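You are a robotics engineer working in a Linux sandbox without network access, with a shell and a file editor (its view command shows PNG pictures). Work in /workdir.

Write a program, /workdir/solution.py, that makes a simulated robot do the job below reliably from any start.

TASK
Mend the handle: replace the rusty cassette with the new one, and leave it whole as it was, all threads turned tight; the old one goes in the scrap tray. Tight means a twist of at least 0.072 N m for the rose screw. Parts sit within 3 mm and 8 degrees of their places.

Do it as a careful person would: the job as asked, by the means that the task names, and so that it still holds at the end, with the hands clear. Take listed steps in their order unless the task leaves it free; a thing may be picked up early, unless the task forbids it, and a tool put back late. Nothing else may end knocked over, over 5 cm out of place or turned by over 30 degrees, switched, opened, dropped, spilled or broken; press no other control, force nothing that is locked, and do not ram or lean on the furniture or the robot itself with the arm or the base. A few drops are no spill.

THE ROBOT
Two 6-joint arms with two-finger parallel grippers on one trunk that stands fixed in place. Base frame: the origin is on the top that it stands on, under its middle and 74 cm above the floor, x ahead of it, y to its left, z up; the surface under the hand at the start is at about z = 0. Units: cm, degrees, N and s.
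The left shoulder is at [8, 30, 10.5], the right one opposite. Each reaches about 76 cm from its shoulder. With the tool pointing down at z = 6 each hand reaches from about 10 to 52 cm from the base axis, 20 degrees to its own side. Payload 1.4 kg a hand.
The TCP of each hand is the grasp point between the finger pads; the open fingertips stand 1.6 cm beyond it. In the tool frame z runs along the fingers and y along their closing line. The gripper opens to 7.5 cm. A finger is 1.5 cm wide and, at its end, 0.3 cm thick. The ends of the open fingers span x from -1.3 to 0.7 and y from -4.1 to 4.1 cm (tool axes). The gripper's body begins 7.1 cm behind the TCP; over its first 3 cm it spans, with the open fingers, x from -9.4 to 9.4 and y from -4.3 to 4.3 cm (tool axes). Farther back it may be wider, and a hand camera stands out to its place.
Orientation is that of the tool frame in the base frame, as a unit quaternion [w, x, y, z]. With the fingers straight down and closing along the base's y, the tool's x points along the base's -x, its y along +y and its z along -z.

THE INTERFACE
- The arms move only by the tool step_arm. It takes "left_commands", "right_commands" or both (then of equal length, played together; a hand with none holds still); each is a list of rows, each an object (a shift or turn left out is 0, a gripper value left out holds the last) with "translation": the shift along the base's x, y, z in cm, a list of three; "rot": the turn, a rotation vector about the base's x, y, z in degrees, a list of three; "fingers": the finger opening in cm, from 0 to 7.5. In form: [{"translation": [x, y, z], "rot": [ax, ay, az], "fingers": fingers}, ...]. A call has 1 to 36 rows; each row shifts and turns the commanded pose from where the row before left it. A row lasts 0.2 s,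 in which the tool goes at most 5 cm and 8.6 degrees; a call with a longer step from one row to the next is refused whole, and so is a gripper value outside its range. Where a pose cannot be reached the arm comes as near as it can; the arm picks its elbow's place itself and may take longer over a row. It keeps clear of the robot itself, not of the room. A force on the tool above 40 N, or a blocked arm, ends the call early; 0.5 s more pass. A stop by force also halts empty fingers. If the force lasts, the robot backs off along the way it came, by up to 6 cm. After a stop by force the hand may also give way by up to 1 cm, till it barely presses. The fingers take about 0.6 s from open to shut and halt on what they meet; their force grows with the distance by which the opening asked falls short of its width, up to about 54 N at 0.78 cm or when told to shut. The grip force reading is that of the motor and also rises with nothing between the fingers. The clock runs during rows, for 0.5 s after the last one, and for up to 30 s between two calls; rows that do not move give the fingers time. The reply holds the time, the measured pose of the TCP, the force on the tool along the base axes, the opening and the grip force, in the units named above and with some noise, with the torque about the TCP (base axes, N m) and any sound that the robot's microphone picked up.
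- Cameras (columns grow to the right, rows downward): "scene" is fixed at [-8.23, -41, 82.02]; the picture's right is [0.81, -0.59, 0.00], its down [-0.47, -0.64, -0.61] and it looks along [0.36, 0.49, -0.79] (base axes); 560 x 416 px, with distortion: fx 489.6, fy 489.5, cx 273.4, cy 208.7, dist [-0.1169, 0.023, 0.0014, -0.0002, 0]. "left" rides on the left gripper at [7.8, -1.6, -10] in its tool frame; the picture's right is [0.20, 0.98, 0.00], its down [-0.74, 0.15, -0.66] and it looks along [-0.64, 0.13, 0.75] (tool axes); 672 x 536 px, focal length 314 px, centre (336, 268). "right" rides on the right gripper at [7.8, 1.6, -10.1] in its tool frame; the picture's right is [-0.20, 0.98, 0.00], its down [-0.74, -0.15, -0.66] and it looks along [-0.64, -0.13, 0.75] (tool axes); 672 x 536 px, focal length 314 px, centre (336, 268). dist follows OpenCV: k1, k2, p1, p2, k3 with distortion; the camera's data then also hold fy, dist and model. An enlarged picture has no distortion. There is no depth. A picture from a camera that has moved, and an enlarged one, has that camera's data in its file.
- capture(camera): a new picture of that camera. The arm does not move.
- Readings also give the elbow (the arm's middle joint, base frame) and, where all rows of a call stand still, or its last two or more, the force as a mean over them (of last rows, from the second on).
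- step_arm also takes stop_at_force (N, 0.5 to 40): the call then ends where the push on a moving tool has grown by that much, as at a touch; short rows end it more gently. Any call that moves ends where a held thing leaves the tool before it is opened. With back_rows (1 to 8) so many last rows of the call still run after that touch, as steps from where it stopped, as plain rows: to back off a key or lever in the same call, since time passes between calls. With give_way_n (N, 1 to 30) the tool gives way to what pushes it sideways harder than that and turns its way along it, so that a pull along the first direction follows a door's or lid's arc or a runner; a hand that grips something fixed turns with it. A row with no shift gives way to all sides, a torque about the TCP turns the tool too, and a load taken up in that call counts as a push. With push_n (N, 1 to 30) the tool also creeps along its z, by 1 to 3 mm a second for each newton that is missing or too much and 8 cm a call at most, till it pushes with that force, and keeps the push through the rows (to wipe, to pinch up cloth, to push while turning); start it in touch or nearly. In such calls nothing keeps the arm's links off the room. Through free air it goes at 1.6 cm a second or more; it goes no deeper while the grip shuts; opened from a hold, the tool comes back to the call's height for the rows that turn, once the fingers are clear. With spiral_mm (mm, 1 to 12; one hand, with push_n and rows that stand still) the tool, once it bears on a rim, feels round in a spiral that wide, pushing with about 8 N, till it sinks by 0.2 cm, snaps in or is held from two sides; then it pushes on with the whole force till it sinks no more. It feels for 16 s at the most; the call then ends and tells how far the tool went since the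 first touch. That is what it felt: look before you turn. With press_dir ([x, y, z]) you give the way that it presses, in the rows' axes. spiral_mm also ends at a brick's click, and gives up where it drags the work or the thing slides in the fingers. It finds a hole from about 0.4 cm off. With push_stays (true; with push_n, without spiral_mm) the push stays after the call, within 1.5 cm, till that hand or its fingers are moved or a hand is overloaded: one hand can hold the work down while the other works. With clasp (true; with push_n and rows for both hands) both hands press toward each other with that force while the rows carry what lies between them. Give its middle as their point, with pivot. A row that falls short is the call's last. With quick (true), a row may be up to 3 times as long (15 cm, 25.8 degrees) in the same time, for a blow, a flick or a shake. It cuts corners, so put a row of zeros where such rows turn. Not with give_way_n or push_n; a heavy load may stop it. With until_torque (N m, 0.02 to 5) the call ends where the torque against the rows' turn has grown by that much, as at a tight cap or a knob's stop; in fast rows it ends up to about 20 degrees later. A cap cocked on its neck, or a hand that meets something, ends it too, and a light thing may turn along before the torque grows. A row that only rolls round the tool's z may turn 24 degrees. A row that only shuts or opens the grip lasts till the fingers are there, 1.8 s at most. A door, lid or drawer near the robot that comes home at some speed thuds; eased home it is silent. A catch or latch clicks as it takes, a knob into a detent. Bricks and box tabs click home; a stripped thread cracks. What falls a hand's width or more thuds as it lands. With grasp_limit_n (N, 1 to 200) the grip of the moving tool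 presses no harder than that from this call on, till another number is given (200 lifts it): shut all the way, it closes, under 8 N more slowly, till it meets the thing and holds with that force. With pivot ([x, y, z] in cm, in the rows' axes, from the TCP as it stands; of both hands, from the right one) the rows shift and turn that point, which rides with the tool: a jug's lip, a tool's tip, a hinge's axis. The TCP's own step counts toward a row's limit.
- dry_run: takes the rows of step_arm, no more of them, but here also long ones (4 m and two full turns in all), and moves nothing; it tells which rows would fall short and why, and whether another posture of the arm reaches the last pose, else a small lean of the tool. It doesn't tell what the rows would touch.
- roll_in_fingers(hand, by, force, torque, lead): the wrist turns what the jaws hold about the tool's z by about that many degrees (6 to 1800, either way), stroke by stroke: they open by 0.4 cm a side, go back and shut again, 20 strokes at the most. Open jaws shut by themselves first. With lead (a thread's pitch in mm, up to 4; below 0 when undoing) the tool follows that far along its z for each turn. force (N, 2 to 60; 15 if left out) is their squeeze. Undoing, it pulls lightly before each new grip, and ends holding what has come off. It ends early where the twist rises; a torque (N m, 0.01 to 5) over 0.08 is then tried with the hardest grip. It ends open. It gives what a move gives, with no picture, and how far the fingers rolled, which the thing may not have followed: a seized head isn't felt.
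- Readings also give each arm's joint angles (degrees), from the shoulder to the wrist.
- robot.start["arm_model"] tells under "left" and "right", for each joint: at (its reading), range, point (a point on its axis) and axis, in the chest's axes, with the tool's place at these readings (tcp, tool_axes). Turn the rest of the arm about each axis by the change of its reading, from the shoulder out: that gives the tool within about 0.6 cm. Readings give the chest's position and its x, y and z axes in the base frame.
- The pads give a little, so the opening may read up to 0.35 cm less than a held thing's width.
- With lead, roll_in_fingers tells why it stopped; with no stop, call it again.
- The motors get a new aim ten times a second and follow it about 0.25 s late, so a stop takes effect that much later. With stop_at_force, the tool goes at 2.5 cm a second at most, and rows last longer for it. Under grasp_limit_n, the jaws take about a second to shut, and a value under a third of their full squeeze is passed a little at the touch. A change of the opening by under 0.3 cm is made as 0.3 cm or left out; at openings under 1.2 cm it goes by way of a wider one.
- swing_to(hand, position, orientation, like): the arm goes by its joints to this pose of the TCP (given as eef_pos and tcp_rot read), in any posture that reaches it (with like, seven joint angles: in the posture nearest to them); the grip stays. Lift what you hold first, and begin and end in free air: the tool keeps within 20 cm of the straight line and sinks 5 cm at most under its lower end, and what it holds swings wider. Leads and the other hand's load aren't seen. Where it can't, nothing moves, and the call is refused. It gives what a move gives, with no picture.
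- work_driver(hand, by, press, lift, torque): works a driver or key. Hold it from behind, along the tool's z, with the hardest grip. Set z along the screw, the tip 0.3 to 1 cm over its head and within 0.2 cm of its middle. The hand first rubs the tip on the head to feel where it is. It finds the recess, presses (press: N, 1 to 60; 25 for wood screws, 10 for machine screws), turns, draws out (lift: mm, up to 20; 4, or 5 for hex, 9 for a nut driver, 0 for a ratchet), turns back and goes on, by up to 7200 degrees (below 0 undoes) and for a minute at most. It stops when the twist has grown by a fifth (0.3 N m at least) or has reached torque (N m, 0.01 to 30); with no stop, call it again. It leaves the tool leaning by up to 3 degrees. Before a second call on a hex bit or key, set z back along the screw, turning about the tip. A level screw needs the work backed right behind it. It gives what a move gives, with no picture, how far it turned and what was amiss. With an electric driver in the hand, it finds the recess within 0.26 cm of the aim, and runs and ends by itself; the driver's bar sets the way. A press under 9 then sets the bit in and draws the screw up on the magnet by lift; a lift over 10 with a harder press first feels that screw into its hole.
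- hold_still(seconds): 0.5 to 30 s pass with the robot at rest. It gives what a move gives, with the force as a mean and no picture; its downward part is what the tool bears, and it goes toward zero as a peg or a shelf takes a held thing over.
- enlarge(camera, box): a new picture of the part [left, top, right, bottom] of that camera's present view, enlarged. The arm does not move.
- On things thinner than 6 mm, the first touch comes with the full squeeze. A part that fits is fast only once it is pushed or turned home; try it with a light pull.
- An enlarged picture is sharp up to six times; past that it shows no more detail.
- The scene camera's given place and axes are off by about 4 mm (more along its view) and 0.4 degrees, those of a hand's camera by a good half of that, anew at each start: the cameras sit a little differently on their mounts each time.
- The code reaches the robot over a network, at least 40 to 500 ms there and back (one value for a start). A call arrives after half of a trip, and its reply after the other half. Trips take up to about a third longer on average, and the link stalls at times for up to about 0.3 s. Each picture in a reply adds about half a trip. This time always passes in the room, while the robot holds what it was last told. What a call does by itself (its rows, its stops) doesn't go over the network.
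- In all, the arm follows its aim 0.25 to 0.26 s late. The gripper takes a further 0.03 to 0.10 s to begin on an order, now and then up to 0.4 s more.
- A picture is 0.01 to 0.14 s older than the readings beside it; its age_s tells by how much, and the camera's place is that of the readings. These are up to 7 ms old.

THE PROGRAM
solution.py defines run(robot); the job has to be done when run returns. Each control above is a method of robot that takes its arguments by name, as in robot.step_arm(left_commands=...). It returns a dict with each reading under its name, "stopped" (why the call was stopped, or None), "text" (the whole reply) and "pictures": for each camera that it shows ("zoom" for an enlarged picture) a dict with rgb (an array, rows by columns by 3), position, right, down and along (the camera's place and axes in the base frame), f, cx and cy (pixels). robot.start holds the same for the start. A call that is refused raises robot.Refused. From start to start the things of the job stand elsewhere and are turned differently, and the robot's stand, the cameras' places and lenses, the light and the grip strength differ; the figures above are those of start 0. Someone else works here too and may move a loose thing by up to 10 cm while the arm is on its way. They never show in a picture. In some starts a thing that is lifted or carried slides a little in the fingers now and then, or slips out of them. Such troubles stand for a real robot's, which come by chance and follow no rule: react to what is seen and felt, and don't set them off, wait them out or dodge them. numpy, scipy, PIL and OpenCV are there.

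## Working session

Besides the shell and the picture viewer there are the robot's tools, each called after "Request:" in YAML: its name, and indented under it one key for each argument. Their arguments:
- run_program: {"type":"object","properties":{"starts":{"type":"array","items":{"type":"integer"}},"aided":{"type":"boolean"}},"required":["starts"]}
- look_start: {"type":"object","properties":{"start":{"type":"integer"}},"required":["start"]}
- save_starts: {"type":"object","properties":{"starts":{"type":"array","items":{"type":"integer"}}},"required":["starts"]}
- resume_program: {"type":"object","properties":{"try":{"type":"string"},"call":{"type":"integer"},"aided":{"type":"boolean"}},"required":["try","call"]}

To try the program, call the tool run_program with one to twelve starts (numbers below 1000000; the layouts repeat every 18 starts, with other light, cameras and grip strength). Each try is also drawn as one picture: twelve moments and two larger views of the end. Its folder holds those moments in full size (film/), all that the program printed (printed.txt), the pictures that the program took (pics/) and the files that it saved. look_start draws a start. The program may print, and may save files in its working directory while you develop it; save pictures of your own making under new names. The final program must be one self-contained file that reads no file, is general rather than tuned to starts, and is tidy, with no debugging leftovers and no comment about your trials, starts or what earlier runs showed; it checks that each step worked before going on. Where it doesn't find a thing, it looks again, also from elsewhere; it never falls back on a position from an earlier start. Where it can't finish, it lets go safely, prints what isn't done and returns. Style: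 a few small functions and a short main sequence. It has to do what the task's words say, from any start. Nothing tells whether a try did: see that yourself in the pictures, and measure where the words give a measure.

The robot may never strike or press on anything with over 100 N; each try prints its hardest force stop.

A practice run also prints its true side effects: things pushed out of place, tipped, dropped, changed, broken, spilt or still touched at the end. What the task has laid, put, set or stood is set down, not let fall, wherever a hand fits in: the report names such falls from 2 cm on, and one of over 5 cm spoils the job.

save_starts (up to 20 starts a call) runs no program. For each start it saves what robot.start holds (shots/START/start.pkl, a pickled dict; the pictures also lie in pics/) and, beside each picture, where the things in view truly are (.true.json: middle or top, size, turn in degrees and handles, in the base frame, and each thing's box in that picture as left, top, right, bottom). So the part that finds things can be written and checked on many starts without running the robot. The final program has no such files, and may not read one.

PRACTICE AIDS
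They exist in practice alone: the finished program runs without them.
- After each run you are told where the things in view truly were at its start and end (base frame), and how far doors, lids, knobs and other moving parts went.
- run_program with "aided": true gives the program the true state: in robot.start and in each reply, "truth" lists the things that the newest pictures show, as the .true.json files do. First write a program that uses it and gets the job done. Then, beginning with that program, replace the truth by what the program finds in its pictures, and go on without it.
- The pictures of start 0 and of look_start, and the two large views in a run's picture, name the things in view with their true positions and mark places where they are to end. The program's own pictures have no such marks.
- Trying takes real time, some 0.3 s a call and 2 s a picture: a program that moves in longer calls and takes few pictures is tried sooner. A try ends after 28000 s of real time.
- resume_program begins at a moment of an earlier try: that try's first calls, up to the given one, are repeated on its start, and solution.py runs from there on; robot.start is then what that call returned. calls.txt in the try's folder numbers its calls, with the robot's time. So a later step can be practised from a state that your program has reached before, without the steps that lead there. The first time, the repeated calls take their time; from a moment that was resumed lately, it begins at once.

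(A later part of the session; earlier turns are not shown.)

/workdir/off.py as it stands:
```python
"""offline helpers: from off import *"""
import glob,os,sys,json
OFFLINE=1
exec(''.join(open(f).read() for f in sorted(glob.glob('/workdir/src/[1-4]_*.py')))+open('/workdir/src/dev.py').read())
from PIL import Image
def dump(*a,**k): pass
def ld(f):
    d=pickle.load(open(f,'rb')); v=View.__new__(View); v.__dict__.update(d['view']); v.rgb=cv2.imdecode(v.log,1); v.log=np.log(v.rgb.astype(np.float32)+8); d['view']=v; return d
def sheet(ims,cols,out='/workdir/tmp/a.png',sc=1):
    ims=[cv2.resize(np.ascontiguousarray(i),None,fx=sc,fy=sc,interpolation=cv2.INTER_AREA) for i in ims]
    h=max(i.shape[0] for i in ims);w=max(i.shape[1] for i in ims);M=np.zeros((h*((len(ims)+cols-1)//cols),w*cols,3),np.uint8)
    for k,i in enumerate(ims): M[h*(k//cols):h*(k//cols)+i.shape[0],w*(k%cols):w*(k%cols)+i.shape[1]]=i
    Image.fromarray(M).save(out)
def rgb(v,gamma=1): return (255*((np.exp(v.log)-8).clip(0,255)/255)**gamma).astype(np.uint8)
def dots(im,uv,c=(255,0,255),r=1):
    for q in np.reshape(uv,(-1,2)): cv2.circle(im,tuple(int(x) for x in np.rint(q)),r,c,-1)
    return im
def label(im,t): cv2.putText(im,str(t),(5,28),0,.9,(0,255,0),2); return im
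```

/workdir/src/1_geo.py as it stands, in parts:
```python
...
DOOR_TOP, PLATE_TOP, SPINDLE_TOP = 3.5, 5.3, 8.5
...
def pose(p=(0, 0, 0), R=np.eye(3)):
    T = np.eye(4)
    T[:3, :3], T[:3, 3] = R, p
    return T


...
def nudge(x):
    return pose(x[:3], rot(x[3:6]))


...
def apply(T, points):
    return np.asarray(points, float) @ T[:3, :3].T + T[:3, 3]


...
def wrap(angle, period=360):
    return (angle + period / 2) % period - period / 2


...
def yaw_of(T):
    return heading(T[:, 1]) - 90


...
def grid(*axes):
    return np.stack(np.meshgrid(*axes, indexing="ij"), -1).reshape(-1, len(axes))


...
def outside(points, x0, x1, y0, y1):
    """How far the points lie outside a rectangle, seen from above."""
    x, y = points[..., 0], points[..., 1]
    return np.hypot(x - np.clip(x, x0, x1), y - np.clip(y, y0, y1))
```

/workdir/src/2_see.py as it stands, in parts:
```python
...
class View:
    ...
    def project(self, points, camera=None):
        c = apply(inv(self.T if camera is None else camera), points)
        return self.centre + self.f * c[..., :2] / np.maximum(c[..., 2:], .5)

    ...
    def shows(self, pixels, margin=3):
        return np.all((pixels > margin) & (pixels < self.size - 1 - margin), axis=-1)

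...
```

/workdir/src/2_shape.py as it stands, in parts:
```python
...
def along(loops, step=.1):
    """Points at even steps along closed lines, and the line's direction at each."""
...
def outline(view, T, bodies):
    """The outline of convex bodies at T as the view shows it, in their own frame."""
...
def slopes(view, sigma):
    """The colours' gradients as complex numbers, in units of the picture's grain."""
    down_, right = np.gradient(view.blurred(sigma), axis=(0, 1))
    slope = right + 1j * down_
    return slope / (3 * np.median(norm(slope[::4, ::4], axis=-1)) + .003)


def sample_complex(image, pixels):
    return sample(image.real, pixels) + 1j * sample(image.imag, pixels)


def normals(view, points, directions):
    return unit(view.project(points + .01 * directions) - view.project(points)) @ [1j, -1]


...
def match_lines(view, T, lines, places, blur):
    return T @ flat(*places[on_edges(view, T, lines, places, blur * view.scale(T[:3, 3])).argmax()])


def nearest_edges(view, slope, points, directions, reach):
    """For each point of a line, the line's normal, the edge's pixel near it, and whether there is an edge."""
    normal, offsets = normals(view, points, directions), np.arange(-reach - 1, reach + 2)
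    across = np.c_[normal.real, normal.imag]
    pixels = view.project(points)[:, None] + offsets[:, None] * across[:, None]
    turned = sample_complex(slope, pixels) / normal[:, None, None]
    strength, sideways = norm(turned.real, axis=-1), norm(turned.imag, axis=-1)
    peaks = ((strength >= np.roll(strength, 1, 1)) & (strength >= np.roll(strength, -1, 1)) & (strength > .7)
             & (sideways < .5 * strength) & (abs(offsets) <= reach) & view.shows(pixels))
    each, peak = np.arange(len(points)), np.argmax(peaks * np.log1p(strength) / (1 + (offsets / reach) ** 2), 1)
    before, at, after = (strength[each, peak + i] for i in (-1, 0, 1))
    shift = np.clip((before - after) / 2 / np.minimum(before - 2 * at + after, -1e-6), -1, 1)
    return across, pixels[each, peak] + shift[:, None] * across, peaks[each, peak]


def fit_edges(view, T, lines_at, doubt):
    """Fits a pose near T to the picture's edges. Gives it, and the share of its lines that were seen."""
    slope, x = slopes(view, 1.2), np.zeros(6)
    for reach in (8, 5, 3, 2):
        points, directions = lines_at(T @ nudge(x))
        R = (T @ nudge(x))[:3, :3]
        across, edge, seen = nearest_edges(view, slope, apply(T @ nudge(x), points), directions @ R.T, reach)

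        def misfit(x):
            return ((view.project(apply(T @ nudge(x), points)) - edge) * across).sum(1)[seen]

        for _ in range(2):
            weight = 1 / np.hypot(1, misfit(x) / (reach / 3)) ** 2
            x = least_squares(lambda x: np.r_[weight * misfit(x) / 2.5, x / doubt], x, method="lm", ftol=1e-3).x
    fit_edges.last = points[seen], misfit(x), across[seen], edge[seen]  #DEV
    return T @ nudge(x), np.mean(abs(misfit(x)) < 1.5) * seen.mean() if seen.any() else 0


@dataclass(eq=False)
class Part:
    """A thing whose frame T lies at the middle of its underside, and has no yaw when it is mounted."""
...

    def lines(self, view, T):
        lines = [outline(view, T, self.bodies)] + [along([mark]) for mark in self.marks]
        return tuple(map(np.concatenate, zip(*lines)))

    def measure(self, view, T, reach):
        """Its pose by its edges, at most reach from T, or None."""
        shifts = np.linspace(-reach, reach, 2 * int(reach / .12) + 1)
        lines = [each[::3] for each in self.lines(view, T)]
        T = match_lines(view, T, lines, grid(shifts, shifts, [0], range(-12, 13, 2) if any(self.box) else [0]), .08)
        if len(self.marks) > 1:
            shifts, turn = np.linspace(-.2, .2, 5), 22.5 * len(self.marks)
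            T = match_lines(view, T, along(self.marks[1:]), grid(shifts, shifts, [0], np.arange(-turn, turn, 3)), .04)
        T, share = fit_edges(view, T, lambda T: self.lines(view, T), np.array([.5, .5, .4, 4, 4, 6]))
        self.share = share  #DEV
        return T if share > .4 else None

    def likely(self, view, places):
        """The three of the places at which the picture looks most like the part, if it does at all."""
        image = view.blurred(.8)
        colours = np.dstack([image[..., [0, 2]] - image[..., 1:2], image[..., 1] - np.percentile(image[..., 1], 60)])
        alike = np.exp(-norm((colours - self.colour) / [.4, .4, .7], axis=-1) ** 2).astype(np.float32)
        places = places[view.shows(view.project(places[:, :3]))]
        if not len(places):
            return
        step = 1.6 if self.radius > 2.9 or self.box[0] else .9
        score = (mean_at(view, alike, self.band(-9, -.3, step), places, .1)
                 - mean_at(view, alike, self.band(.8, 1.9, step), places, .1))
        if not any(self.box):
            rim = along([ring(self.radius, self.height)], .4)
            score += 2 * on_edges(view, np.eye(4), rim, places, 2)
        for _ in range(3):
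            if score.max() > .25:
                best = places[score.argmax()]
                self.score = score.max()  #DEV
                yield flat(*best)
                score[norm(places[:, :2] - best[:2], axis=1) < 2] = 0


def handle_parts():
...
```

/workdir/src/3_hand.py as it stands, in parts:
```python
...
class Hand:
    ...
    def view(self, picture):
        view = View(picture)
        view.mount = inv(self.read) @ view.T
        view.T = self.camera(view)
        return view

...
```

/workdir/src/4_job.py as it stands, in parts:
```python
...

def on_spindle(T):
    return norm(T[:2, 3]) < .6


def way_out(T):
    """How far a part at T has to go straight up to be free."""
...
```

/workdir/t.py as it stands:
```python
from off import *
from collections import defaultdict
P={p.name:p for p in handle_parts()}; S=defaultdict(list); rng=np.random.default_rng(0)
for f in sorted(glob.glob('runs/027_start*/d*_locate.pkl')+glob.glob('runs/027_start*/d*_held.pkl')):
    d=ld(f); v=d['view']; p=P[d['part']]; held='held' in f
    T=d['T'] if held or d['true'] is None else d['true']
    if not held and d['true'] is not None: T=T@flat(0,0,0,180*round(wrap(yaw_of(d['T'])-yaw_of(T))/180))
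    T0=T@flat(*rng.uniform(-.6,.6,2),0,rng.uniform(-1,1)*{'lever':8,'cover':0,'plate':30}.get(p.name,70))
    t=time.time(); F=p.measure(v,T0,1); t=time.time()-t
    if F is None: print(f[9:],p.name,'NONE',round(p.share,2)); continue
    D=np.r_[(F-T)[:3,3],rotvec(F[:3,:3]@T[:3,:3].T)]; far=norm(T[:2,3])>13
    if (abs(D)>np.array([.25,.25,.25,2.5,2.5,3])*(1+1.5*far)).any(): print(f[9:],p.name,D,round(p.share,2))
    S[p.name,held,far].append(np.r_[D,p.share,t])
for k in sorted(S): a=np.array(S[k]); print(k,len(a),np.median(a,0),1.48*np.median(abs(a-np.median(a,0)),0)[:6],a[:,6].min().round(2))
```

```bash
cd /workdir; python3 - <<'E'
s=open('src/2_shape.py').read()
a=s.index('def nearest_edges'); b=s.index('@dataclass')
s=s[:a]+'''def nearest_edges(view, slope, points, directions, reach):
    """For each point of a line: whether an edge runs near it, its pixel, and the way to its brighter side."""
    normal, offsets = normals(view, points, directions), np.arange(-reach - 1, reach + 2)
    across = np.c_[normal.real, normal.imag]
    pixels = view.project(points)[:, None] + offsets[:, None] * across[:, None]
    turned = sample_complex(slope, pixels) / normal[:, None, None]
    strength, sideways = norm(turned.real, axis=-1), norm(turned.imag, axis=-1)
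    peaks = ((strength >= np.roll(strength, 1, 1)) & (strength >= np.roll(strength, -1, 1)) & (strength > .7)
             & (sideways < .5 * strength) & (abs(offsets) <= reach) & view.shows(pixels))
    each, peak = np.arange(len(points)), np.argmax(peaks * np.log1p(strength) / (1 + (offsets / reach) ** 2), 1)
    before, at, after = (strength[each, peak + i] for i in (-1, 0, 1))
    shift = np.clip((before - after) / 2 / np.minimum(before - 2 * at + after, -1e-6), -1, 1)
    brighter = np.sign(turned.real[each, peak].sum(-1))
    return peaks[each, peak], pixels[each, peak] + shift[:, None] * across, brighter[:, None] * across


def fit_edges(view, T, lines_at, doubt):
    """Fits a pose near T, and how far light bleeds over edges. Gives it and the share of the lines seen."""
    slope, x, doubt = slopes(view, 1.2), np.zeros(7), np.r_[doubt, 1]
    for reach in (8, 5, 3, 2):
        now = T @ nudge(x)
        points, directions = lines_at(now)
        seen, edge, across = nearest_edges(view, slope, apply(now, points), directions @ now[:3, :3].T, reach)

        def misfit(x):
            return ((view.project(apply(T @ nudge(x), points)) - edge) * across).sum(1)[seen] - x[6]

        for _ in range(2):
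            weight = 1 / (1 + (3 * misfit(x) / reach) ** 2)
            x = least_squares(lambda x: np.r_[weight * misfit(x) / 2.5, x / doubt], x, method="lm", ftol=1e-3).x
    fit_edges.x = x  #DEV
    return T @ nudge(x), np.sum(abs(misfit(x)) < 1.5) / len(points)


'''+s[b:]
s=s.replace('''        lines = [each[::3] for each in self.lines(view, T)]
''','''        lines = [each[::3] for each in self.lines(view, T, marks=1)]
''').replace('''    def lines(self, view, T):
        lines = [outline(view, T, self.bodies)] + [along([mark]) for mark in self.marks]''','''    def lines(self, view, T, marks=None):
        lines = [outline(view, T, self.bodies)] + [along([mark]) for mark in self.marks[:marks]]''')
open('src/2_shape.py','w').write(s)
s=open('t.py').read()
s=s.replace("rng=np.random.default_rng(0)","rng=np.random.default_rng(0); ims=[]").replace("print(f[9:],p.name,'NONE',round(p.share,2)); continue","print(f[9:],p.name,'NONE',round(p.share,2)); ims.append(dots(rgb(v,.7),v.project(apply(p.last,p.lines(v,p.last)[0])))); continue").replace("np.r_[D,p.share,t]","np.r_[D,p.share,fit_edges.x[6]]")+"sheet(ims[:8],4,sc=.6)\n"
open('t.py','w').write(s)
E
sed -i 's/        self.share = share  #DEV/        self.share, self.last = share, T  #DEV/' src/2_shape.py; OMP_NUM_THREADS=1 python3 t.py
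```

```text
start10/d022_locate.pkl plate [ 0.2   0.11 -0.28 -3.48  0.71 17.44] 0.5
start10/d038_locate.pkl plate NONE 0.29
start12/d022_locate.pkl plate NONE 0.39
start12/d038_locate.pkl plate [-0.14 -0.04  0.18 -0.24  1.58  7.64] 0.54
start12/d041_locate.pkl plate NONE 0.4
start13/d022_locate.pkl plate [ 0.15  0.12 -0.24 -4.48 -2.7  14.51] 0.41
start13/d025_locate.pkl plate [ 0.05 -0.01  0.03  0.02  0.15  6.81] 0.74
start13/d043_locate.pkl plate [-0.07 -0.04  0.18 -0.16  1.15  7.44] 0.56
start13/d046_locate.pkl plate [ 0.03  0.04 -0.04 -0.49 -0.2  21.07] 0.63
start16/d034_locate.pkl new cassette NONE 0.0
start2/d009_held.pkl lever [-0.03 -0.13  0.33  2.7  -0.49  1.18] 0.64
start2/d022_locate.pkl plate NONE 0.38
start2/d025_locate.pkl plate [-0.08  0.07  0.06  0.25  0.28  6.56] 0.77
start2/d038_locate.pkl plate NONE 0.39
start2/d041_locate.pkl plate [ 0.12  0.11 -0.11 -1.59 -0.38 20.93] 0.47
start2/d047_locate.pkl cover NONE 0.26
start3/d022_locate.pkl plate NONE 0.2
start4/d022_locate.pkl plate [ 0.04 -0.04  0.03 -0.1   0.66 -7.28] 0.83
start4/d025_locate.pkl plate NONE 0.28
start7/d048_locate.pkl cover NONE 0.36
('cover', False, np.False_) 32 [ 0.   -0.   -0.03 -0.29  0.49 -0.08  0.88  0.26] [0.04 0.04 0.02 0.16 0.13 0.84] 0.53
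('cover', True, np.False_) 16 [ 0.05 -0.01  0.   -0.25  0.21 -0.41  0.89  0.42] [0.05 0.04 0.05 0.11 0.23 0.49] 0.87
('lever', False, np.False_) 33 [ 0.01  0.02  0.   -0.17  0.23  0.1   0.94  0.34] [0.05 0.13 0.14 0.22 0.28 0.12] 0.91
('lever', True, np.False_) 16 [ 0.08 -0.03  0.05  0.12 -0.19  0.15  0.79  0.53] [0.06 0.09 0.12 0.4  0.32 0.43] 0.59
('new cassette', False, np.False_) 9 [-0.01 -0.03  0.02 -0.    0.28  0.25  0.86  0.27] [0.04 0.08 0.03 0.11 0.15 0.3 ] 0.75
('new cassette', False, np.True_) 7 [-0.03 -0.04  0.11 -0.19  0.46 -0.01  0.98  0.29] [0.06 0.07 0.13 0.01 0.06 0.3 ] 0.98
('new cassette', True, np.False_) 8 [ 0.03 -0.01  0.01 -0.11  0.07  0.2   0.87  0.09] [0.07 0.07 0.15 0.54 0.27 0.46] 0.81
('plate', False, np.False_) 25 [-0.02  0.01  0.04  0.    0.13  0.4   0.83  0.14] [0.09 0.06 0.04 0.16 0.22 1.01] 0.41
('plate', True, np.False_) 16 [ 0.01 -0.    0.   -0.05  0.02 -0.15  0.83  0.28] [0.08 0.06 0.04 0.19 0.25 0.31] 0.79
('rusty cassette', False, np.False_) 11 [-0.    0.02  0.06  0.06  0.05  0.02  0.89  0.26] [0.02 0.03 0.04 0.09 0.08 0.27] 0.87
('rusty cassette', False, np.True_) 9 [-0.1   0.05 -0.03  0.62  0.38  0.12  0.98  0.21] [0.25 0.1  0.18 0.21 0.17 0.37] 0.97
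('rusty cassette', True, np.False_) 2 [ 0.   -0.09  0.07  0.21  0.23  0.26  0.87  0.14] [0.11 0.02 0.07 0.   0.65 0.23] 0.84
('rusty cassette', True, np.True_) 8 [-0.02  0.03  0.13  0.05  0.34  0.04  0.86  0.22] [0.09 0.05 0.08 0.21 0.17 0.39] 0.8
```

View /workdir/tmp/a.png

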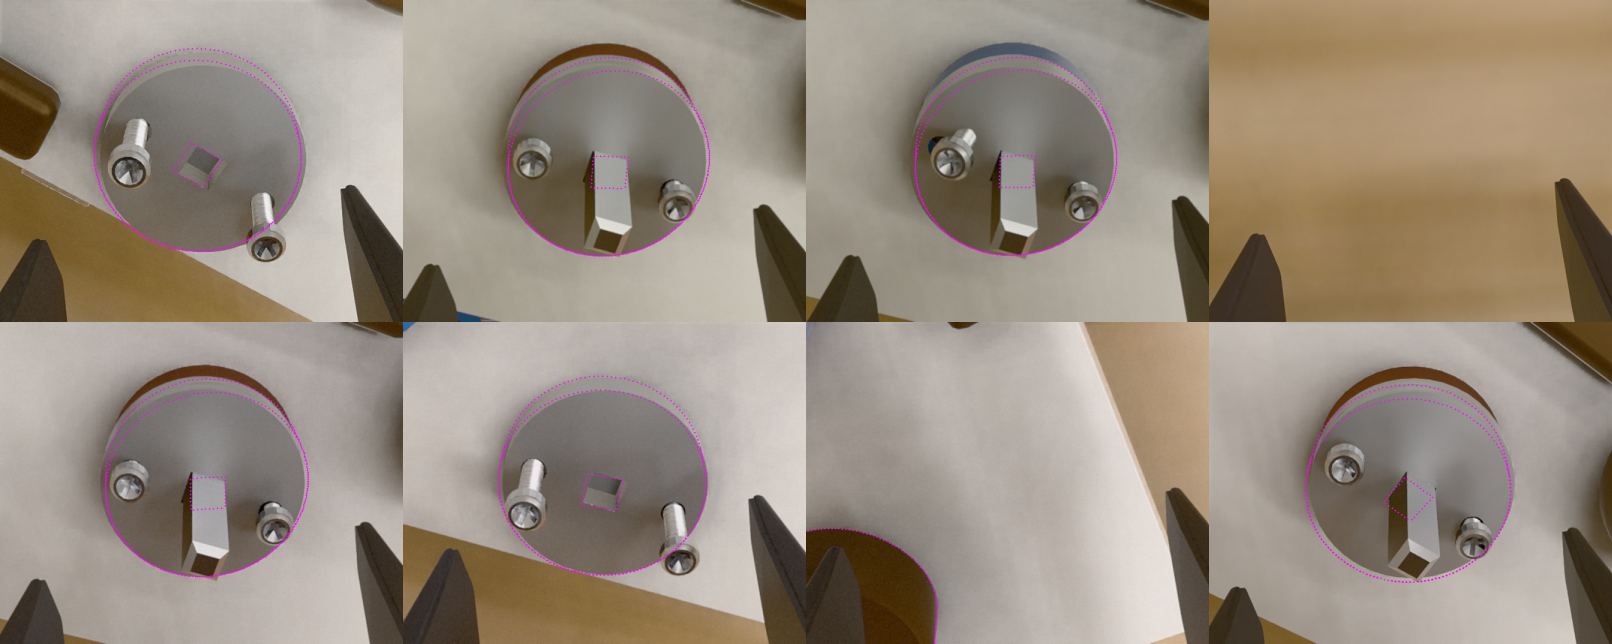

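```bash
cd /workdir; python3 - <<'E'
s=open('src/2_shape.py').read()
a=s.index('    def measure'); b=s.index('    def likely')
s=s[:a]+'''    def measure(self, view, T, reach):
        """Its pose by its edges, at most reach from T, or None."""
        shifts, doubt = np.linspace(-reach, reach, 2 * int(reach / .12) + 1), np.array([.5, .5, .4, 4, 4, 6])
        lines = [each[::3] for each in self.lines(view, T, marks=1)]
        T = match_lines(view, T, lines, grid(shifts, shifts, [0], range(-12, 13, 2) if any(self.box) else [0]), .08)
        if len(self.marks) > 1:
            T = fit_edges(view, T, lambda T: self.lines(view, T, marks=1), doubt * [1, 1, 1, 1, 1, .01])[0]
            turn = 4 if on_spindle(T) and T[2, 3] < SPINDLE_TOP else 22 * len(self.marks)
            T = match_lines(view, T, along(self.marks[1:]), grid([0], [0], [0], np.arange(-turn, turn + 1, 2)), .03)
        T, share = fit_edges(view, T, lambda T: self.lines(view, T), doubt)
        self.share, self.last = share, T  #DEV
        return T if share > .45 else None

'''+s[b:]
open('src/2_shape.py','w').write(s)
E
sed -i 's/.get(p.name,70))/.get(p.name,70)*(.1 if on_spindle(T) and not held else 1))/' t.py;  OMP_NUM_THREADS=1 python3 t.py
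```

```text
start16/d034_locate.pkl new cassette NONE 0.0
start2/d009_held.pkl lever [-0.03 -0.13  0.33  2.7  -0.49  1.18] 0.64
start2/d047_locate.pkl cover NONE 0.26
start7/d048_locate.pkl cover NONE 0.36
('cover', False, np.False_) 32 [ 0.   -0.   -0.03 -0.29  0.49 -0.08  0.88  0.26] [0.04 0.04 0.02 0.16 0.13 0.84] 0.53
('cover', True, np.False_) 16 [ 0.05 -0.01  0.   -0.25  0.21 -0.41  0.89  0.42] [0.05 0.04 0.05 0.11 0.23 0.49] 0.87
('lever', False, np.False_) 33 [ 0.01  0.01  0.03 -0.17  0.21  0.1   0.94  0.39] [0.05 0.11 0.09 0.21 0.26 0.12] 0.91
('lever', True, np.False_) 16 [ 0.08 -0.03  0.05  0.12 -0.19  0.15  0.79  0.53] [0.06 0.09 0.12 0.4  0.32 0.43] 0.59
('new cassette', False, np.False_) 9 [-0.01 -0.03  0.02 -0.    0.28  0.26  0.86  0.27] [0.03 0.08 0.03 0.12 0.16 0.3 ] 0.75
('new cassette', False, np.True_) 7 [-0.03 -0.04  0.12 -0.19  0.47 -0.02  0.99  0.29] [0.06 0.07 0.13 0.01 0.05 0.31] 0.98
('new cassette', True, np.False_) 8 [ 0.02 -0.01  0.01 -0.15  0.08  0.18  0.87  0.15] [0.08 0.08 0.16 0.55 0.24 0.44] 0.83
('plate', False, np.False_) 32 [-0.02  0.01  0.03  0.04  0.15 -0.01  0.84  0.2 ] [0.05 0.03 0.03 0.09 0.14 0.38] 0.66
('plate', True, np.False_) 16 [ 0.01  0.    0.   -0.06  0.02 -0.19  0.83  0.29] [0.08 0.06 0.04 0.2  0.26 0.28] 0.8
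('rusty cassette', False, np.False_) 11 [-0.    0.02  0.06  0.07  0.06  0.05  0.89  0.27] [0.02 0.04 0.04 0.1  0.07 0.22] 0.87
('rusty cassette', False, np.True_) 9 [-0.1   0.02 -0.03  0.55  0.29  0.01  0.98  0.2 ] [0.25 0.13 0.18 0.31 0.19 0.36] 0.51
('rusty cassette', True, np.False_) 2 [ 0.   -0.09  0.07  0.21  0.24  0.3   0.87  0.17] [0.11 0.02 0.07 0.   0.67 0.19] 0.85
('rusty cassette', True, np.True_) 8 [-0.02  0.03  0.13  0.05  0.35  0.03  0.86  0.21] [0.09 0.05 0.08 0.21 0.17 0.41] 0.8
```

```bash
cd /workdir
cat >> src/2_shape.py <<'E'
def on_spindle(T):
    return norm(T[:2, 3]) < .6


def resting(part, origin, yaw=0):
    """The places (x, y, z, yaw) on the table and the door at which a part may lie."""
    step = .8 if any(part.box) else .35
    places = grid(np.arange(4, 58, step), np.arange(-54, 46, step), [0], np.add(part.turns, yaw)) - np.r_[origin, 0]
    places[outside(places, -7, 7, -6, 15) == 0, 2] = DOOR_TOP
    return places


E
python3 - <<'E'
s=open('/workdir/src/4_job.py').read()
s=s.replace('''def on_spindle(T):
    return norm(T[:2, 3]) < .6


''','')
open('/workdir/src/4_job.py','w').write(s)
E
cat > t.py <<'E'
from off import *
from collections import defaultdict
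P={p.name:p for p in handle_parts()}; S=defaultdict(list)
N={'door lever':'lever','rose cover':'cover','rose plate':'plate','scrap tray':'tray'}
fs=sorted(glob.glob('runs/027_start*/d005_scene.pkl'))+sorted(glob.glob('runs/027_start*/d*_wide.pkl'))[::3]
for f in fs:
    d=ld(f); v=d['view']; sc='scene' in f
    if sc: v.T=pose(-d['origin'])@v.T
    for t in d['truth'] or []:
        n=N.get(t['name'],t['name'])
        if n not in P or 'centre' not in t or n=='lever': continue
        c=np.r_[t['centre'][:2],t['foot_top_z'][0]]-d['origin']*[1,1,0]
        if norm(c[:2])<1 or (sc and n not in('tray','new cassette')): continue
        if not sc and (norm(c[:2]-d['tool'][:2,3])>(8 if n=='tray' else 14) or not v.shows(v.project(c),40)): continue
        t0=time.time(); R=[(norm(T[:2,3]-c[:2]).round(1),float(round(P[n].score,2)),round(wrap(yaw_of(T)-t['yaw'],180))) for T in P[n].likely(v,resting(P[n],d['origin']))]
        ok=bool(R) and R[0][0]<1.3
        S[n,sc].append([ok,R[0][0] if ok else np.nan,R[0][1] if ok else np.nan,time.time()-t0])
        if not ok or (n=='tray' and abs(R[0][2])>10): print(f[9:],n,c,(inv(d['tool'])@np.r_[c,1])[:3],np.array(R).tolist())
for k in sorted(S): a=np.array(S[k],float); print(k,len(a),np.nanmean(a,0),np.nanmin(a[:,2]))
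E
OMP_NUM_THREADS=1 python3 t.py 2>&1 | cut -c1-200
```

```text
start0/d005_scene.pkl new cassette [  2.6 -11.8   0. ] [  0.5  -15.36  14.95] [[28.6, 1.0499999523162842, 19.0], [26.8, 0.9700000286102295, 19.0], [55.0, 0.800000011920929, 19.0]]
start0/d005_scene.pkl tray [10.9 27.7  0. ] [-13.63  22.39  17.02] [[1.4, 0.6100000143051147, -4.0], [1.6, 0.5799999833106995, -84.0], [1.6, 0.5600000023841858, 76.0]]
start1/d005_scene.pkl new cassette [ -5.8 -17.7   0. ] [ 10.21 -19.58  13.87] [[40.8, 1.0199999809265137, -69.0], [0.8, 1.0, -69.0], [18.5, 0.8399999737739563, -69.0]]
start1/d005_scene.pkl tray [10.2 30.6  0. ] [-13.8   25.14  17.4 ] [[0.7, 0.5799999833106995, 86.0], [2.9, 0.5099999904632568, -4.0], [3.2, 0.49000000953674316, 86.0]]
start16/d005_scene.pkl new cassette [  6.6 -24.5   0. ] [ -0.01 -29.4   13.15] [[1.4, 1.899999976158142, 67.0], [43.8, 0.9900000095367432, 67.0], [59.2, 0.7900000214576721, 67.0]]
start16/d005_scene.pkl tray [17.4 29.4  0. ] [-19.07  21.52  21.22] [[2.0, 0.2800000011920929, 4.0], [4.7, 0.2800000011920929, -56.0], [3.2, 0.25999999046325684, -66.0]]
start2/d005_scene.pkl tray [16.7 23.1  0. ] [-9.75 24.09 16.48] [[2.6, 0.6200000047683716, -88.0], [0.5, 0.5899999737739563, -88.0], [2.4, 0.5099999904632568, -88.0]]
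start3/d005_scene.pkl tray [ 8.5 33.6  0. ] [-9.25 29.96 16.52] []
start4/d005_scene.pkl tray [ 8. 23.  0.] [-10.8   17.77  16.32] []
start6/d005_scene.pkl new cassette [ 12.5 -22.5   0. ] [-11.92 -25.56  16.66] [[25.9, 0.9700000286102295, 58.0], [59.2, 0.7400000095367432, 58.0], [46.8, 0.6399999856948853, 58.0]]
start6/d005_scene.pkl tray [14.7 17.7  0. ] [-13.89  14.65  17.03] []
start7/d005_scene.pkl new cassette [-13.5 -12.4   0. ] [ 14.62 -14.97  13.23] [[1.3, 1.8899999856948853, -5.0], [19.2, 0.800000011920929, -5.0], [44.4, 0.7699999809265137, -5.0]]
start9/d005_scene.pkl new cassette [ -0.8 -10.5   0. ] [  1.92 -13.71  14.88] [[1.6, 1.2400000095367432, 23.0], [10.4, 0.9900000095367432, 23.0], [8.8, 0.7699999809265137, 23.0]]
start9/d005_scene.pkl tray [ 9.8 26.2  0. ] [-10.31  22.44  16.53] []
start10/d032_wide.pkl cover [-3.4  7.6  3.5] [ -5.97 -11.7    1.52] [[8.8, 0.9100000262260437, -90.0], [29.4, 0.8600000143051147, -90.0], [50.1, 0.8299999833106995, -90.0]]
start12/d007_wide.pkl new cassette [10.  -4.4  0. ] [  4.31 -10.3   12.46] [[1.5, 1.5099999904632568, -57.0], [58.8, 0.9900000095367432, -57.0], [58.1, 0.8999999761581421, -57.0]]
start12/d015_wide.pkl plate [ 0.3 -1.5  4.5] [ 7.11 -6.26  4.47] [[66.9, 1.1200000047683716, -90.0], [41.1, 1.059999942779541, -90.0], [60.6, 0.9900000095367432, -90.0]]
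start12/d015_wide.pkl rusty cassette [ 0.3 -1.5  3.5] [ 7.11 -6.26  5.47] [[51.3, 0.8600000143051147, -90.0], [8.8, 0.8399999737739563, -90.0], [36.1, 0.8199999928474426, -90.0]]
start12/d026_wide.pkl new cassette [10.  -4.4  0. ] [-6.61 -9.01 11.14] [[11.0, 1.5499999523162842, -57.0], [26.1, 0.8600000143051147, -57.0], [17.6, 0.8299999833106995, -57.0]]
start12/d026_wide.pkl plate [4.4 5.5 3.5] [-6.7   2.36  7.61] [[7.2, 1.059999942779541, 89.0], [0.5, 0.9300000071525574, 89.0], [30.3, 0.9200000166893005, 89.0]]
start12/d026_wide.pkl cover [-3.7  5.6  3.5] [0.27 6.5  7.61] [[1.3, 1.7000000476837158, -90.0], [44.2, 0.9399999976158142, -90.0], [71.6, 0.8999999761581421, -90.0]]
start12/d026_wide.pkl rusty cassette [ 0.3 -1.5  3.5] [ 0.35 -1.65  7.63] [[1.5, 2.2699999809265137, -90.0], [8.8, 1.0099999904632568, -90.0], [10.9, 0.8999999761581421, -90.0]]
start12/d035_wide.pkl new cassette [ 0.3 -1.5  3.5] [ 0.78 -1.35  7.25] [[1.5, 1.8799999952316284, -90.0], [33.3, 0.8799999952316284, -90.0], [29.0, 0.8700000047683716, -90.0]]
start12/d035_wide.pkl cover [-3.7  5.6  3.5] [-1.43  6.49  7.26] [[1.3, 1.590000033378601, -90.0], [62.7, 0.9599999785423279, -90.0], [65.0, 0.9599999785423279, -90.0]]
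start13/d026_wide.pkl plate [4.5 7.  3.5] [-7.58  3.9   7.38] [[8.5, 1.0399999618530273, -90.0], [2.7, 0.9700000286102295, -90.0], [28.5, 0.8399999737739563, -90.0]]
start13/d035_wide.pkl tray [ 8.6 32.4  0. ] [-0.65  0.45  5.02] [[1.0, 0.33000001311302185, -90.0], [1.5, 0.3199999928474426, -90.0], [2.8, 0.3100000023841858, -90.0]]
start16/d007_wide.pkl cover [1.2 0.4 3.5] [ 0.47 -1.07  9.15] [[1.8, 1.600000023841858, -90.0], [42.2, 1.1399999856948853, -90.0], [42.4, 1.0, -90.0]]
start16/d015_wide.pkl plate [1.2 0.4 4.5] [-7.74  3.26  4.16] [[10.1, 1.1100000143051147, -90.0], [54.7, 1.059999942779541, -90.0], [44.3, 1.0099999904632568, -90.0]]
start16/d015_wide.pkl rusty cassette [1.2 0.4 3.5] [-7.74  3.26  5.16] [[25.7, 1.1299999952316284, -90.0], [43.8, 1.0499999523162842, -90.0], [9.1, 1.0199999809265137, -90.0]]
start16/d026_wide.pkl plate [5.2 7.4 3.5] [1.61 8.86 7.55] [[1.3, 1.2400000095367432, -90.0], [59.3, 0.9300000071525574, -90.0], [9.0, 0.8700000047683716, -90.0]]
start16/d026_wide.pkl rusty cassette [1.2 0.4 3.5] [-0.55  1.09  7.52] [[1.4, 2.190000057220459, -90.0], [54.2, 0.800000011920929, -90.0], [7.6, 0.699999988079071, -90.0]]
start2/d012_wide.pkl plate [-0.2 -2.2  4.5] [ 2.37 -0.47  6.91] [[37.2, 1.0800000429153442, -90.0], [4.5, 1.0199999809265137, -90.0], [63.3, 1.0, -90.0]]
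start2/d012_wide.pkl cover [-0.2 -2.2  3.5] [ 2.38 -0.47  7.91] [[1.8, 2.2300000190734863, -90.0], [72.3, 0.9599999785423279, -90.0], [70.2, 0.9599999785423279, -90.0]]
start2/d024_wide.pkl plate [3.7 4.8 3.5] [ 1.37 -1.66  4.88] [[2.1, 1.2899999618530273, -90.0], [31.3, 0.7699999809265137, -90.0], [7.7, 0.699999988079071, -90.0]]
start2/d032_wide.pkl new cassette [  3.2 -12.8   0. ] [-1.62 -1.59  5.01] [[2.2, 2.049999952316284, 13.0], [28.0, 0.7900000214576721, 13.0], [23.1, 0.699999988079071, 13.0]]
start2/d040_wide.pkl new cassette [-0.2 -2.2  3.5] [ 1.22 -1.8   7.36] [[9.4, 0.8500000238418579, -89.0], [11.4, 0.6399999856948853, -89.0], [2.1, 0.5899999737739563, -89.0]]
start2/d040_wide.pkl plate [-0.2 -2.2  4.5] [ 1.22 -1.79  6.36] [[2.1, 0.9900000095367432, -90.0], [36.8, 0.8299999833106995, -90.0], [34.6, 0.6899999976158142, -90.0]]
start2/d040_wide.pkl cover [-4.2  4.8  3.5] [1.15 6.27 7.37] [[2.1, 1.7400000095367432, -90.0], [28.2, 0.699999988079071, -90.0], [5.7, 0.6100000143051147, -90.0]]
start2/d051_wide.pkl new cassette [-0.2 -2.2  3.5] [ 2.19 -0.29  7.86] [[60.8, 1.0, 89.0], [31.0, 0.9300000071525574, 89.0], [49.4, 0.8799999952316284, 89.0]]
start2/d051_wide.pkl plate [-0.2 -2.2  4.5] [ 2.19 -0.28  6.86] [[68.3, 1.100000023841858, -85.0], [36.5, 1.059999942779541, -85.0], [4.5, 1.0099999904632568, -85.0]]
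start2/d051_wide.pkl cover [-0.2 -2.2  3.5] [ 2.19 -0.29  7.86] [[1.8, 2.259999990463257, -90.0], [69.4, 0.9599999785423279, -90.0], [70.2, 0.949999988079071, -90.0]]
start3/d015_wide.pkl plate [ 0.3 -1.4  4.5] [ 6.98 -6.37  4.47] [[42.3, 1.0700000524520874, -90.0], [55.2, 1.0, -90.0], [62.5, 1.0, -90.0]]
start3/d015_wide.pkl cover [-3.6  5.6  3.5] [ 1.19 -0.81  5.44] [[1.4, 2.1600000858306885, -90.0], [33.9, 0.8299999833106995, -90.0], [43.6, 0.7599999904632568, -90.0]]
start3/d015_wide.pkl rusty cassette [ 0.3 -1.4  3.5] [ 6.97 -6.37  5.47] [[54.4, 0.9399999976158142, -90.0], [43.8, 0.9200000166893005, -90.0], [9.2, 0.8899999856948853, -90.0]]
start3/d026_wide.pkl plate [4.3 5.5 3.5] [7.09 5.44 7.88] [[33.2, 1.0499999523162842, -90.0], [1.4, 1.0, -90.0], [8.4, 0.9100000262260437, -90.0]]
start3/d026_wide.pkl rusty cassette [ 0.3 -1.4  3.5] [ 1.98 -0.27 10.11] [[1.7, 1.8200000524520874, -90.0], [27.0, 0.9900000095367432, -90.0], [24.7, 0.7200000286102295, -90.0]]
start3/d035_wide.pkl new cassette [ 0.3 -1.4  3.5] [-0.76 -1.32  7.18] [[1.4, 1.7799999713897705, -90.0], [34.2, 0.8399999737739563, -90.0], [9.0, 0.7099999785423279, -90.0]]
start3/d035_wide.pkl plate [4.3 5.5 3.5] [-2.81  6.39  7.19] [[1.5, 1.340000033378601, -90.0], [6.9, 1.1100000143051147, -90.0], [3.8, 0.8899999856948853, -90.0]]
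start3/d035_wide.pkl cover [-3.6  5.6  3.5] [4.84 4.4  7.2 ] [[1.4, 1.4700000286102295, -90.0], [54.9, 0.9700000286102295, -90.0], [37.9, 0.8500000238418579, -90.0]]
start3/d046_wide.pkl new cassette [ 0.3 -1.4  3.5] [ 7.06 -6.18  5.58] [[55.6, 0.9900000095367432, -90.0], [47.5, 0.9800000190734863, -90.0], [43.8, 0.9599999785423279, -90.0]]
start3/d046_wide.pkl plate [ 0.3 -1.4  4.5] [ 7.06 -6.18  4.58] [[47.9, 1.1200000047683716, -89.0], [42.8, 1.059999942779541, -89.0], [63.6, 1.0199999809265137, -89.0]]
start3/d054_wide.pkl new cassette [ 0.3 -1.4  3.5] [ 1.44 -0.29  9.13] [[61.2, 0.949999988079071, -90.0], [39.8, 0.9300000071525574, -90.0], [36.7, 0.9200000166893005, -90.0]]
start3/d054_wide.pkl plate [ 0.3 -1.4  4.5] [ 1.44 -0.3   8.13] [[53.1, 1.309999942779541, -89.0], [4.8, 1.0099999904632568, -89.0], [40.2, 0.9800000190734863, -89.0]]
start7/d007_wide.pkl cover [1.9 0.2 3.5] [-0.42 -1.84  8.93] [[2.2, 1.590000033378601, -90.0], [33.7, 1.149999976158142, -90.0], [33.7, 0.9700000286102295, -90.0]]
start7/d015_wide.pkl plate [1.9 0.2 4.5] [ 5.08 -7.41  4.31] [[41.1, 1.0800000429153442, -90.0], [44.7, 0.9900000095367432, -90.0], [53.9, 0.9700000286102295, -90.0]]
start7/d015_wide.pkl cover [-2.   7.1  3.5] [-0.57 -1.86  5.31] [[2.0, 2.0799999237060547, -90.0], [42.2, 0.8500000238418579, -90.0], [27.8, 0.8100000023841858, -90.0]]
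start7/d015_wide.pkl rusty cassette [1.9 0.2 3.5] [ 5.09 -7.41  5.31] [[8.7, 0.9599999785423279, -90.0], [35.6, 0.9399999976158142, -90.0], [53.2, 0.9200000166893005, -90.0]]
start7/d026_wide.pkl plate [5.9 7.2 3.5] [4.5  8.74 6.39] [[2.2, 1.1399999856948853, -90.0], [13.7, 1.0399999618530273, -90.0], [10.8, 1.0, -90.0]]
start7/d026_wide.pkl rusty cassette [1.9 0.2 3.5] [0.5  1.81 7.36] [[2.1, 2.0399999618530273, -90.0], [20.7, 0.8100000023841858, -90.0], [13.4, 0.7099999785423279, -90.0]]
start7/d036_wide.pkl new cassette [1.9 0.2 3.5] [-1.56 -1.29  7.19] [[2.1, 1.899999976158142, -89.0], [8.7, 0.7699999809265137, -89.0], [6.3, 0.7400000095367432, -89.0]]
start7/d036_wide.pkl plate [5.9 7.2 3.5] [-9.34  0.84  7.2 ] [[2.4, 1.2300000190734863, -90.0], [9.5, 1.0, -90.0], [11.6, 0.9200000166893005, -90.0]]
start7/d036_wide.pkl cover [-2.   7.1  3.5] [-3.67  6.35  7.19] [[2.1, 1.7699999809265137, -90.0], [30.2, 0.8199999928474426, -90.0], [10.9, 0.7300000190734863, -90.0]]
start7/d047_wide.pkl new cassette [1.9 0.2 3.5] [ 4.87 -7.24  5.57] [[53.0, 0.9900000095367432, -89.0], [26.6, 0.9100000262260437, -89.0], [53.8, 0.8700000047683716, -89.0]]
start7/d047_wide.pkl plate [1.9 0.2 4.5] [ 4.87 -7.24  4.57] [[41.2, 1.059999942779541, -90.0], [53.8, 1.0, -90.0], [2.1, 0.9599999785423279, -90.0]]
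start7/d047_wide.pkl cover [3.1 6.8 3.5] [-1.82 -6.75  5.58] [[1.9, 1.2799999713897705, -86.0], [41.1, 0.8700000047683716, -86.0], [41.0, 0.8399999737739563, -86.0]]
start7/d054_wide.pkl new cassette [1.9 0.2 3.5] [-7.8   3.67  4.07] [[35.8, 1.0299999713897705, -89.0], [50.1, 0.9599999785423279, -89.0], [40.1, 0.949999988079071, -89.0]]
start7/d054_wide.pkl plate [1.9 0.2 4.5] [-7.8   3.67  3.07] [[28.7, 1.2999999523162842, -90.0], [50.5, 1.25, -90.0], [50.3, 1.100000023841858, -90.0]]
start7/d054_wide.pkl cover [1.9 0.2 3.5] [-7.8   3.67  4.07] [[4.4, 1.2999999523162842, -90.0], [38.3, 1.0299999713897705, -90.0], [30.6, 0.9300000071525574, -90.0]]
start9/d010_wide.pkl new cassette [ -0.8 -10.5   0. ] [2.9  6.19 7.31] [[1.7, 1.340000033378601, 23.0], [57.0, 0.9900000095367432, 23.0], [44.4, 0.9700000286102295, 23.0]]
start9/d010_wide.pkl plate [ 1.2 -1.2  4.5] [-6.39  4.17  2.81] [[54.6, 1.4199999570846558, -90.0], [48.4, 1.3700000047683716, -90.0], [28.6, 1.2699999809265137, -90.0]]
start9/d010_wide.pkl cover [ 1.2 -1.2  3.5] [-6.39  4.17  3.81] [[38.7, 1.0700000524520874, -90.0], [4.9, 1.059999942779541, -90.0], [29.5, 0.8500000238418579, -90.0]]
start9/d021_wide.pkl new cassette [ -0.8 -10.5   0. ] [-6.84 -7.89 10.9 ] [[1.5, 0.9100000262260437, 23.0], [26.5, 0.8899999856948853, 23.0], [45.1, 0.8500000238418579, 23.0]]
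start9/d021_wide.pkl plate [ 1.2 -1.2  4.5] [-1.6   0.06  6.41] [[1.7, 1.0099999904632568, -90.0], [33.4, 0.8299999833106995, -90.0], [1.1, 0.8199999928474426, -90.0]]
start9/d021_wide.pkl rusty cassette [ 1.2 -1.2  3.5] [-1.61  0.06  7.41] [[32.9, 0.8799999952316284, -90.0], [52.1, 0.8399999737739563, -90.0], [8.5, 0.800000011920929, -90.0]]
('cover', False) 24 [0.38 0.88 1.85 0.53] 1.5700000524520874
('new cassette', False) 18 [0.22 0.82 2.02 0.42] 1.940000057220459
('new cassette', True) 12 [0.5  0.58 1.52 0.63] 0.9300000071525574
('plate', False) 26 [0.19 0.68 1.35 0.4 ] 1.2899999618530273
('rusty cassette', False) 10 [0.1  0.9  2.04 0.4 ] 2.0399999618530273
('tray', False) 1 [1.   1.   0.33 0.25] 0.33000001311302185
('tray', True) 12 [0.42 0.68 0.47 1.32] 0.25
```

```bash
cd /workdir; cat > t2.py <<'E'
from off import *
ims=[]
for s in (3,4,6,16):
    d=ld(f'runs/027_start{s}/d005_scene.pkl'); ims.append(d['view'].rgb)
for s in (3,4,13,16):
    for f in sorted(glob.glob(f'runs/027_start{s}/d*_wide.pkl')):
        d=ld(f)
        if d['part']=='rusty cassette' and norm(d['T'][:2,3])>15: ims.append(d['view'].rgb); break
sheet(ims,4,sc=.65)
E
OMP_NUM_THREADS=1 python3 t2.py
```

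```text
(no output)
```

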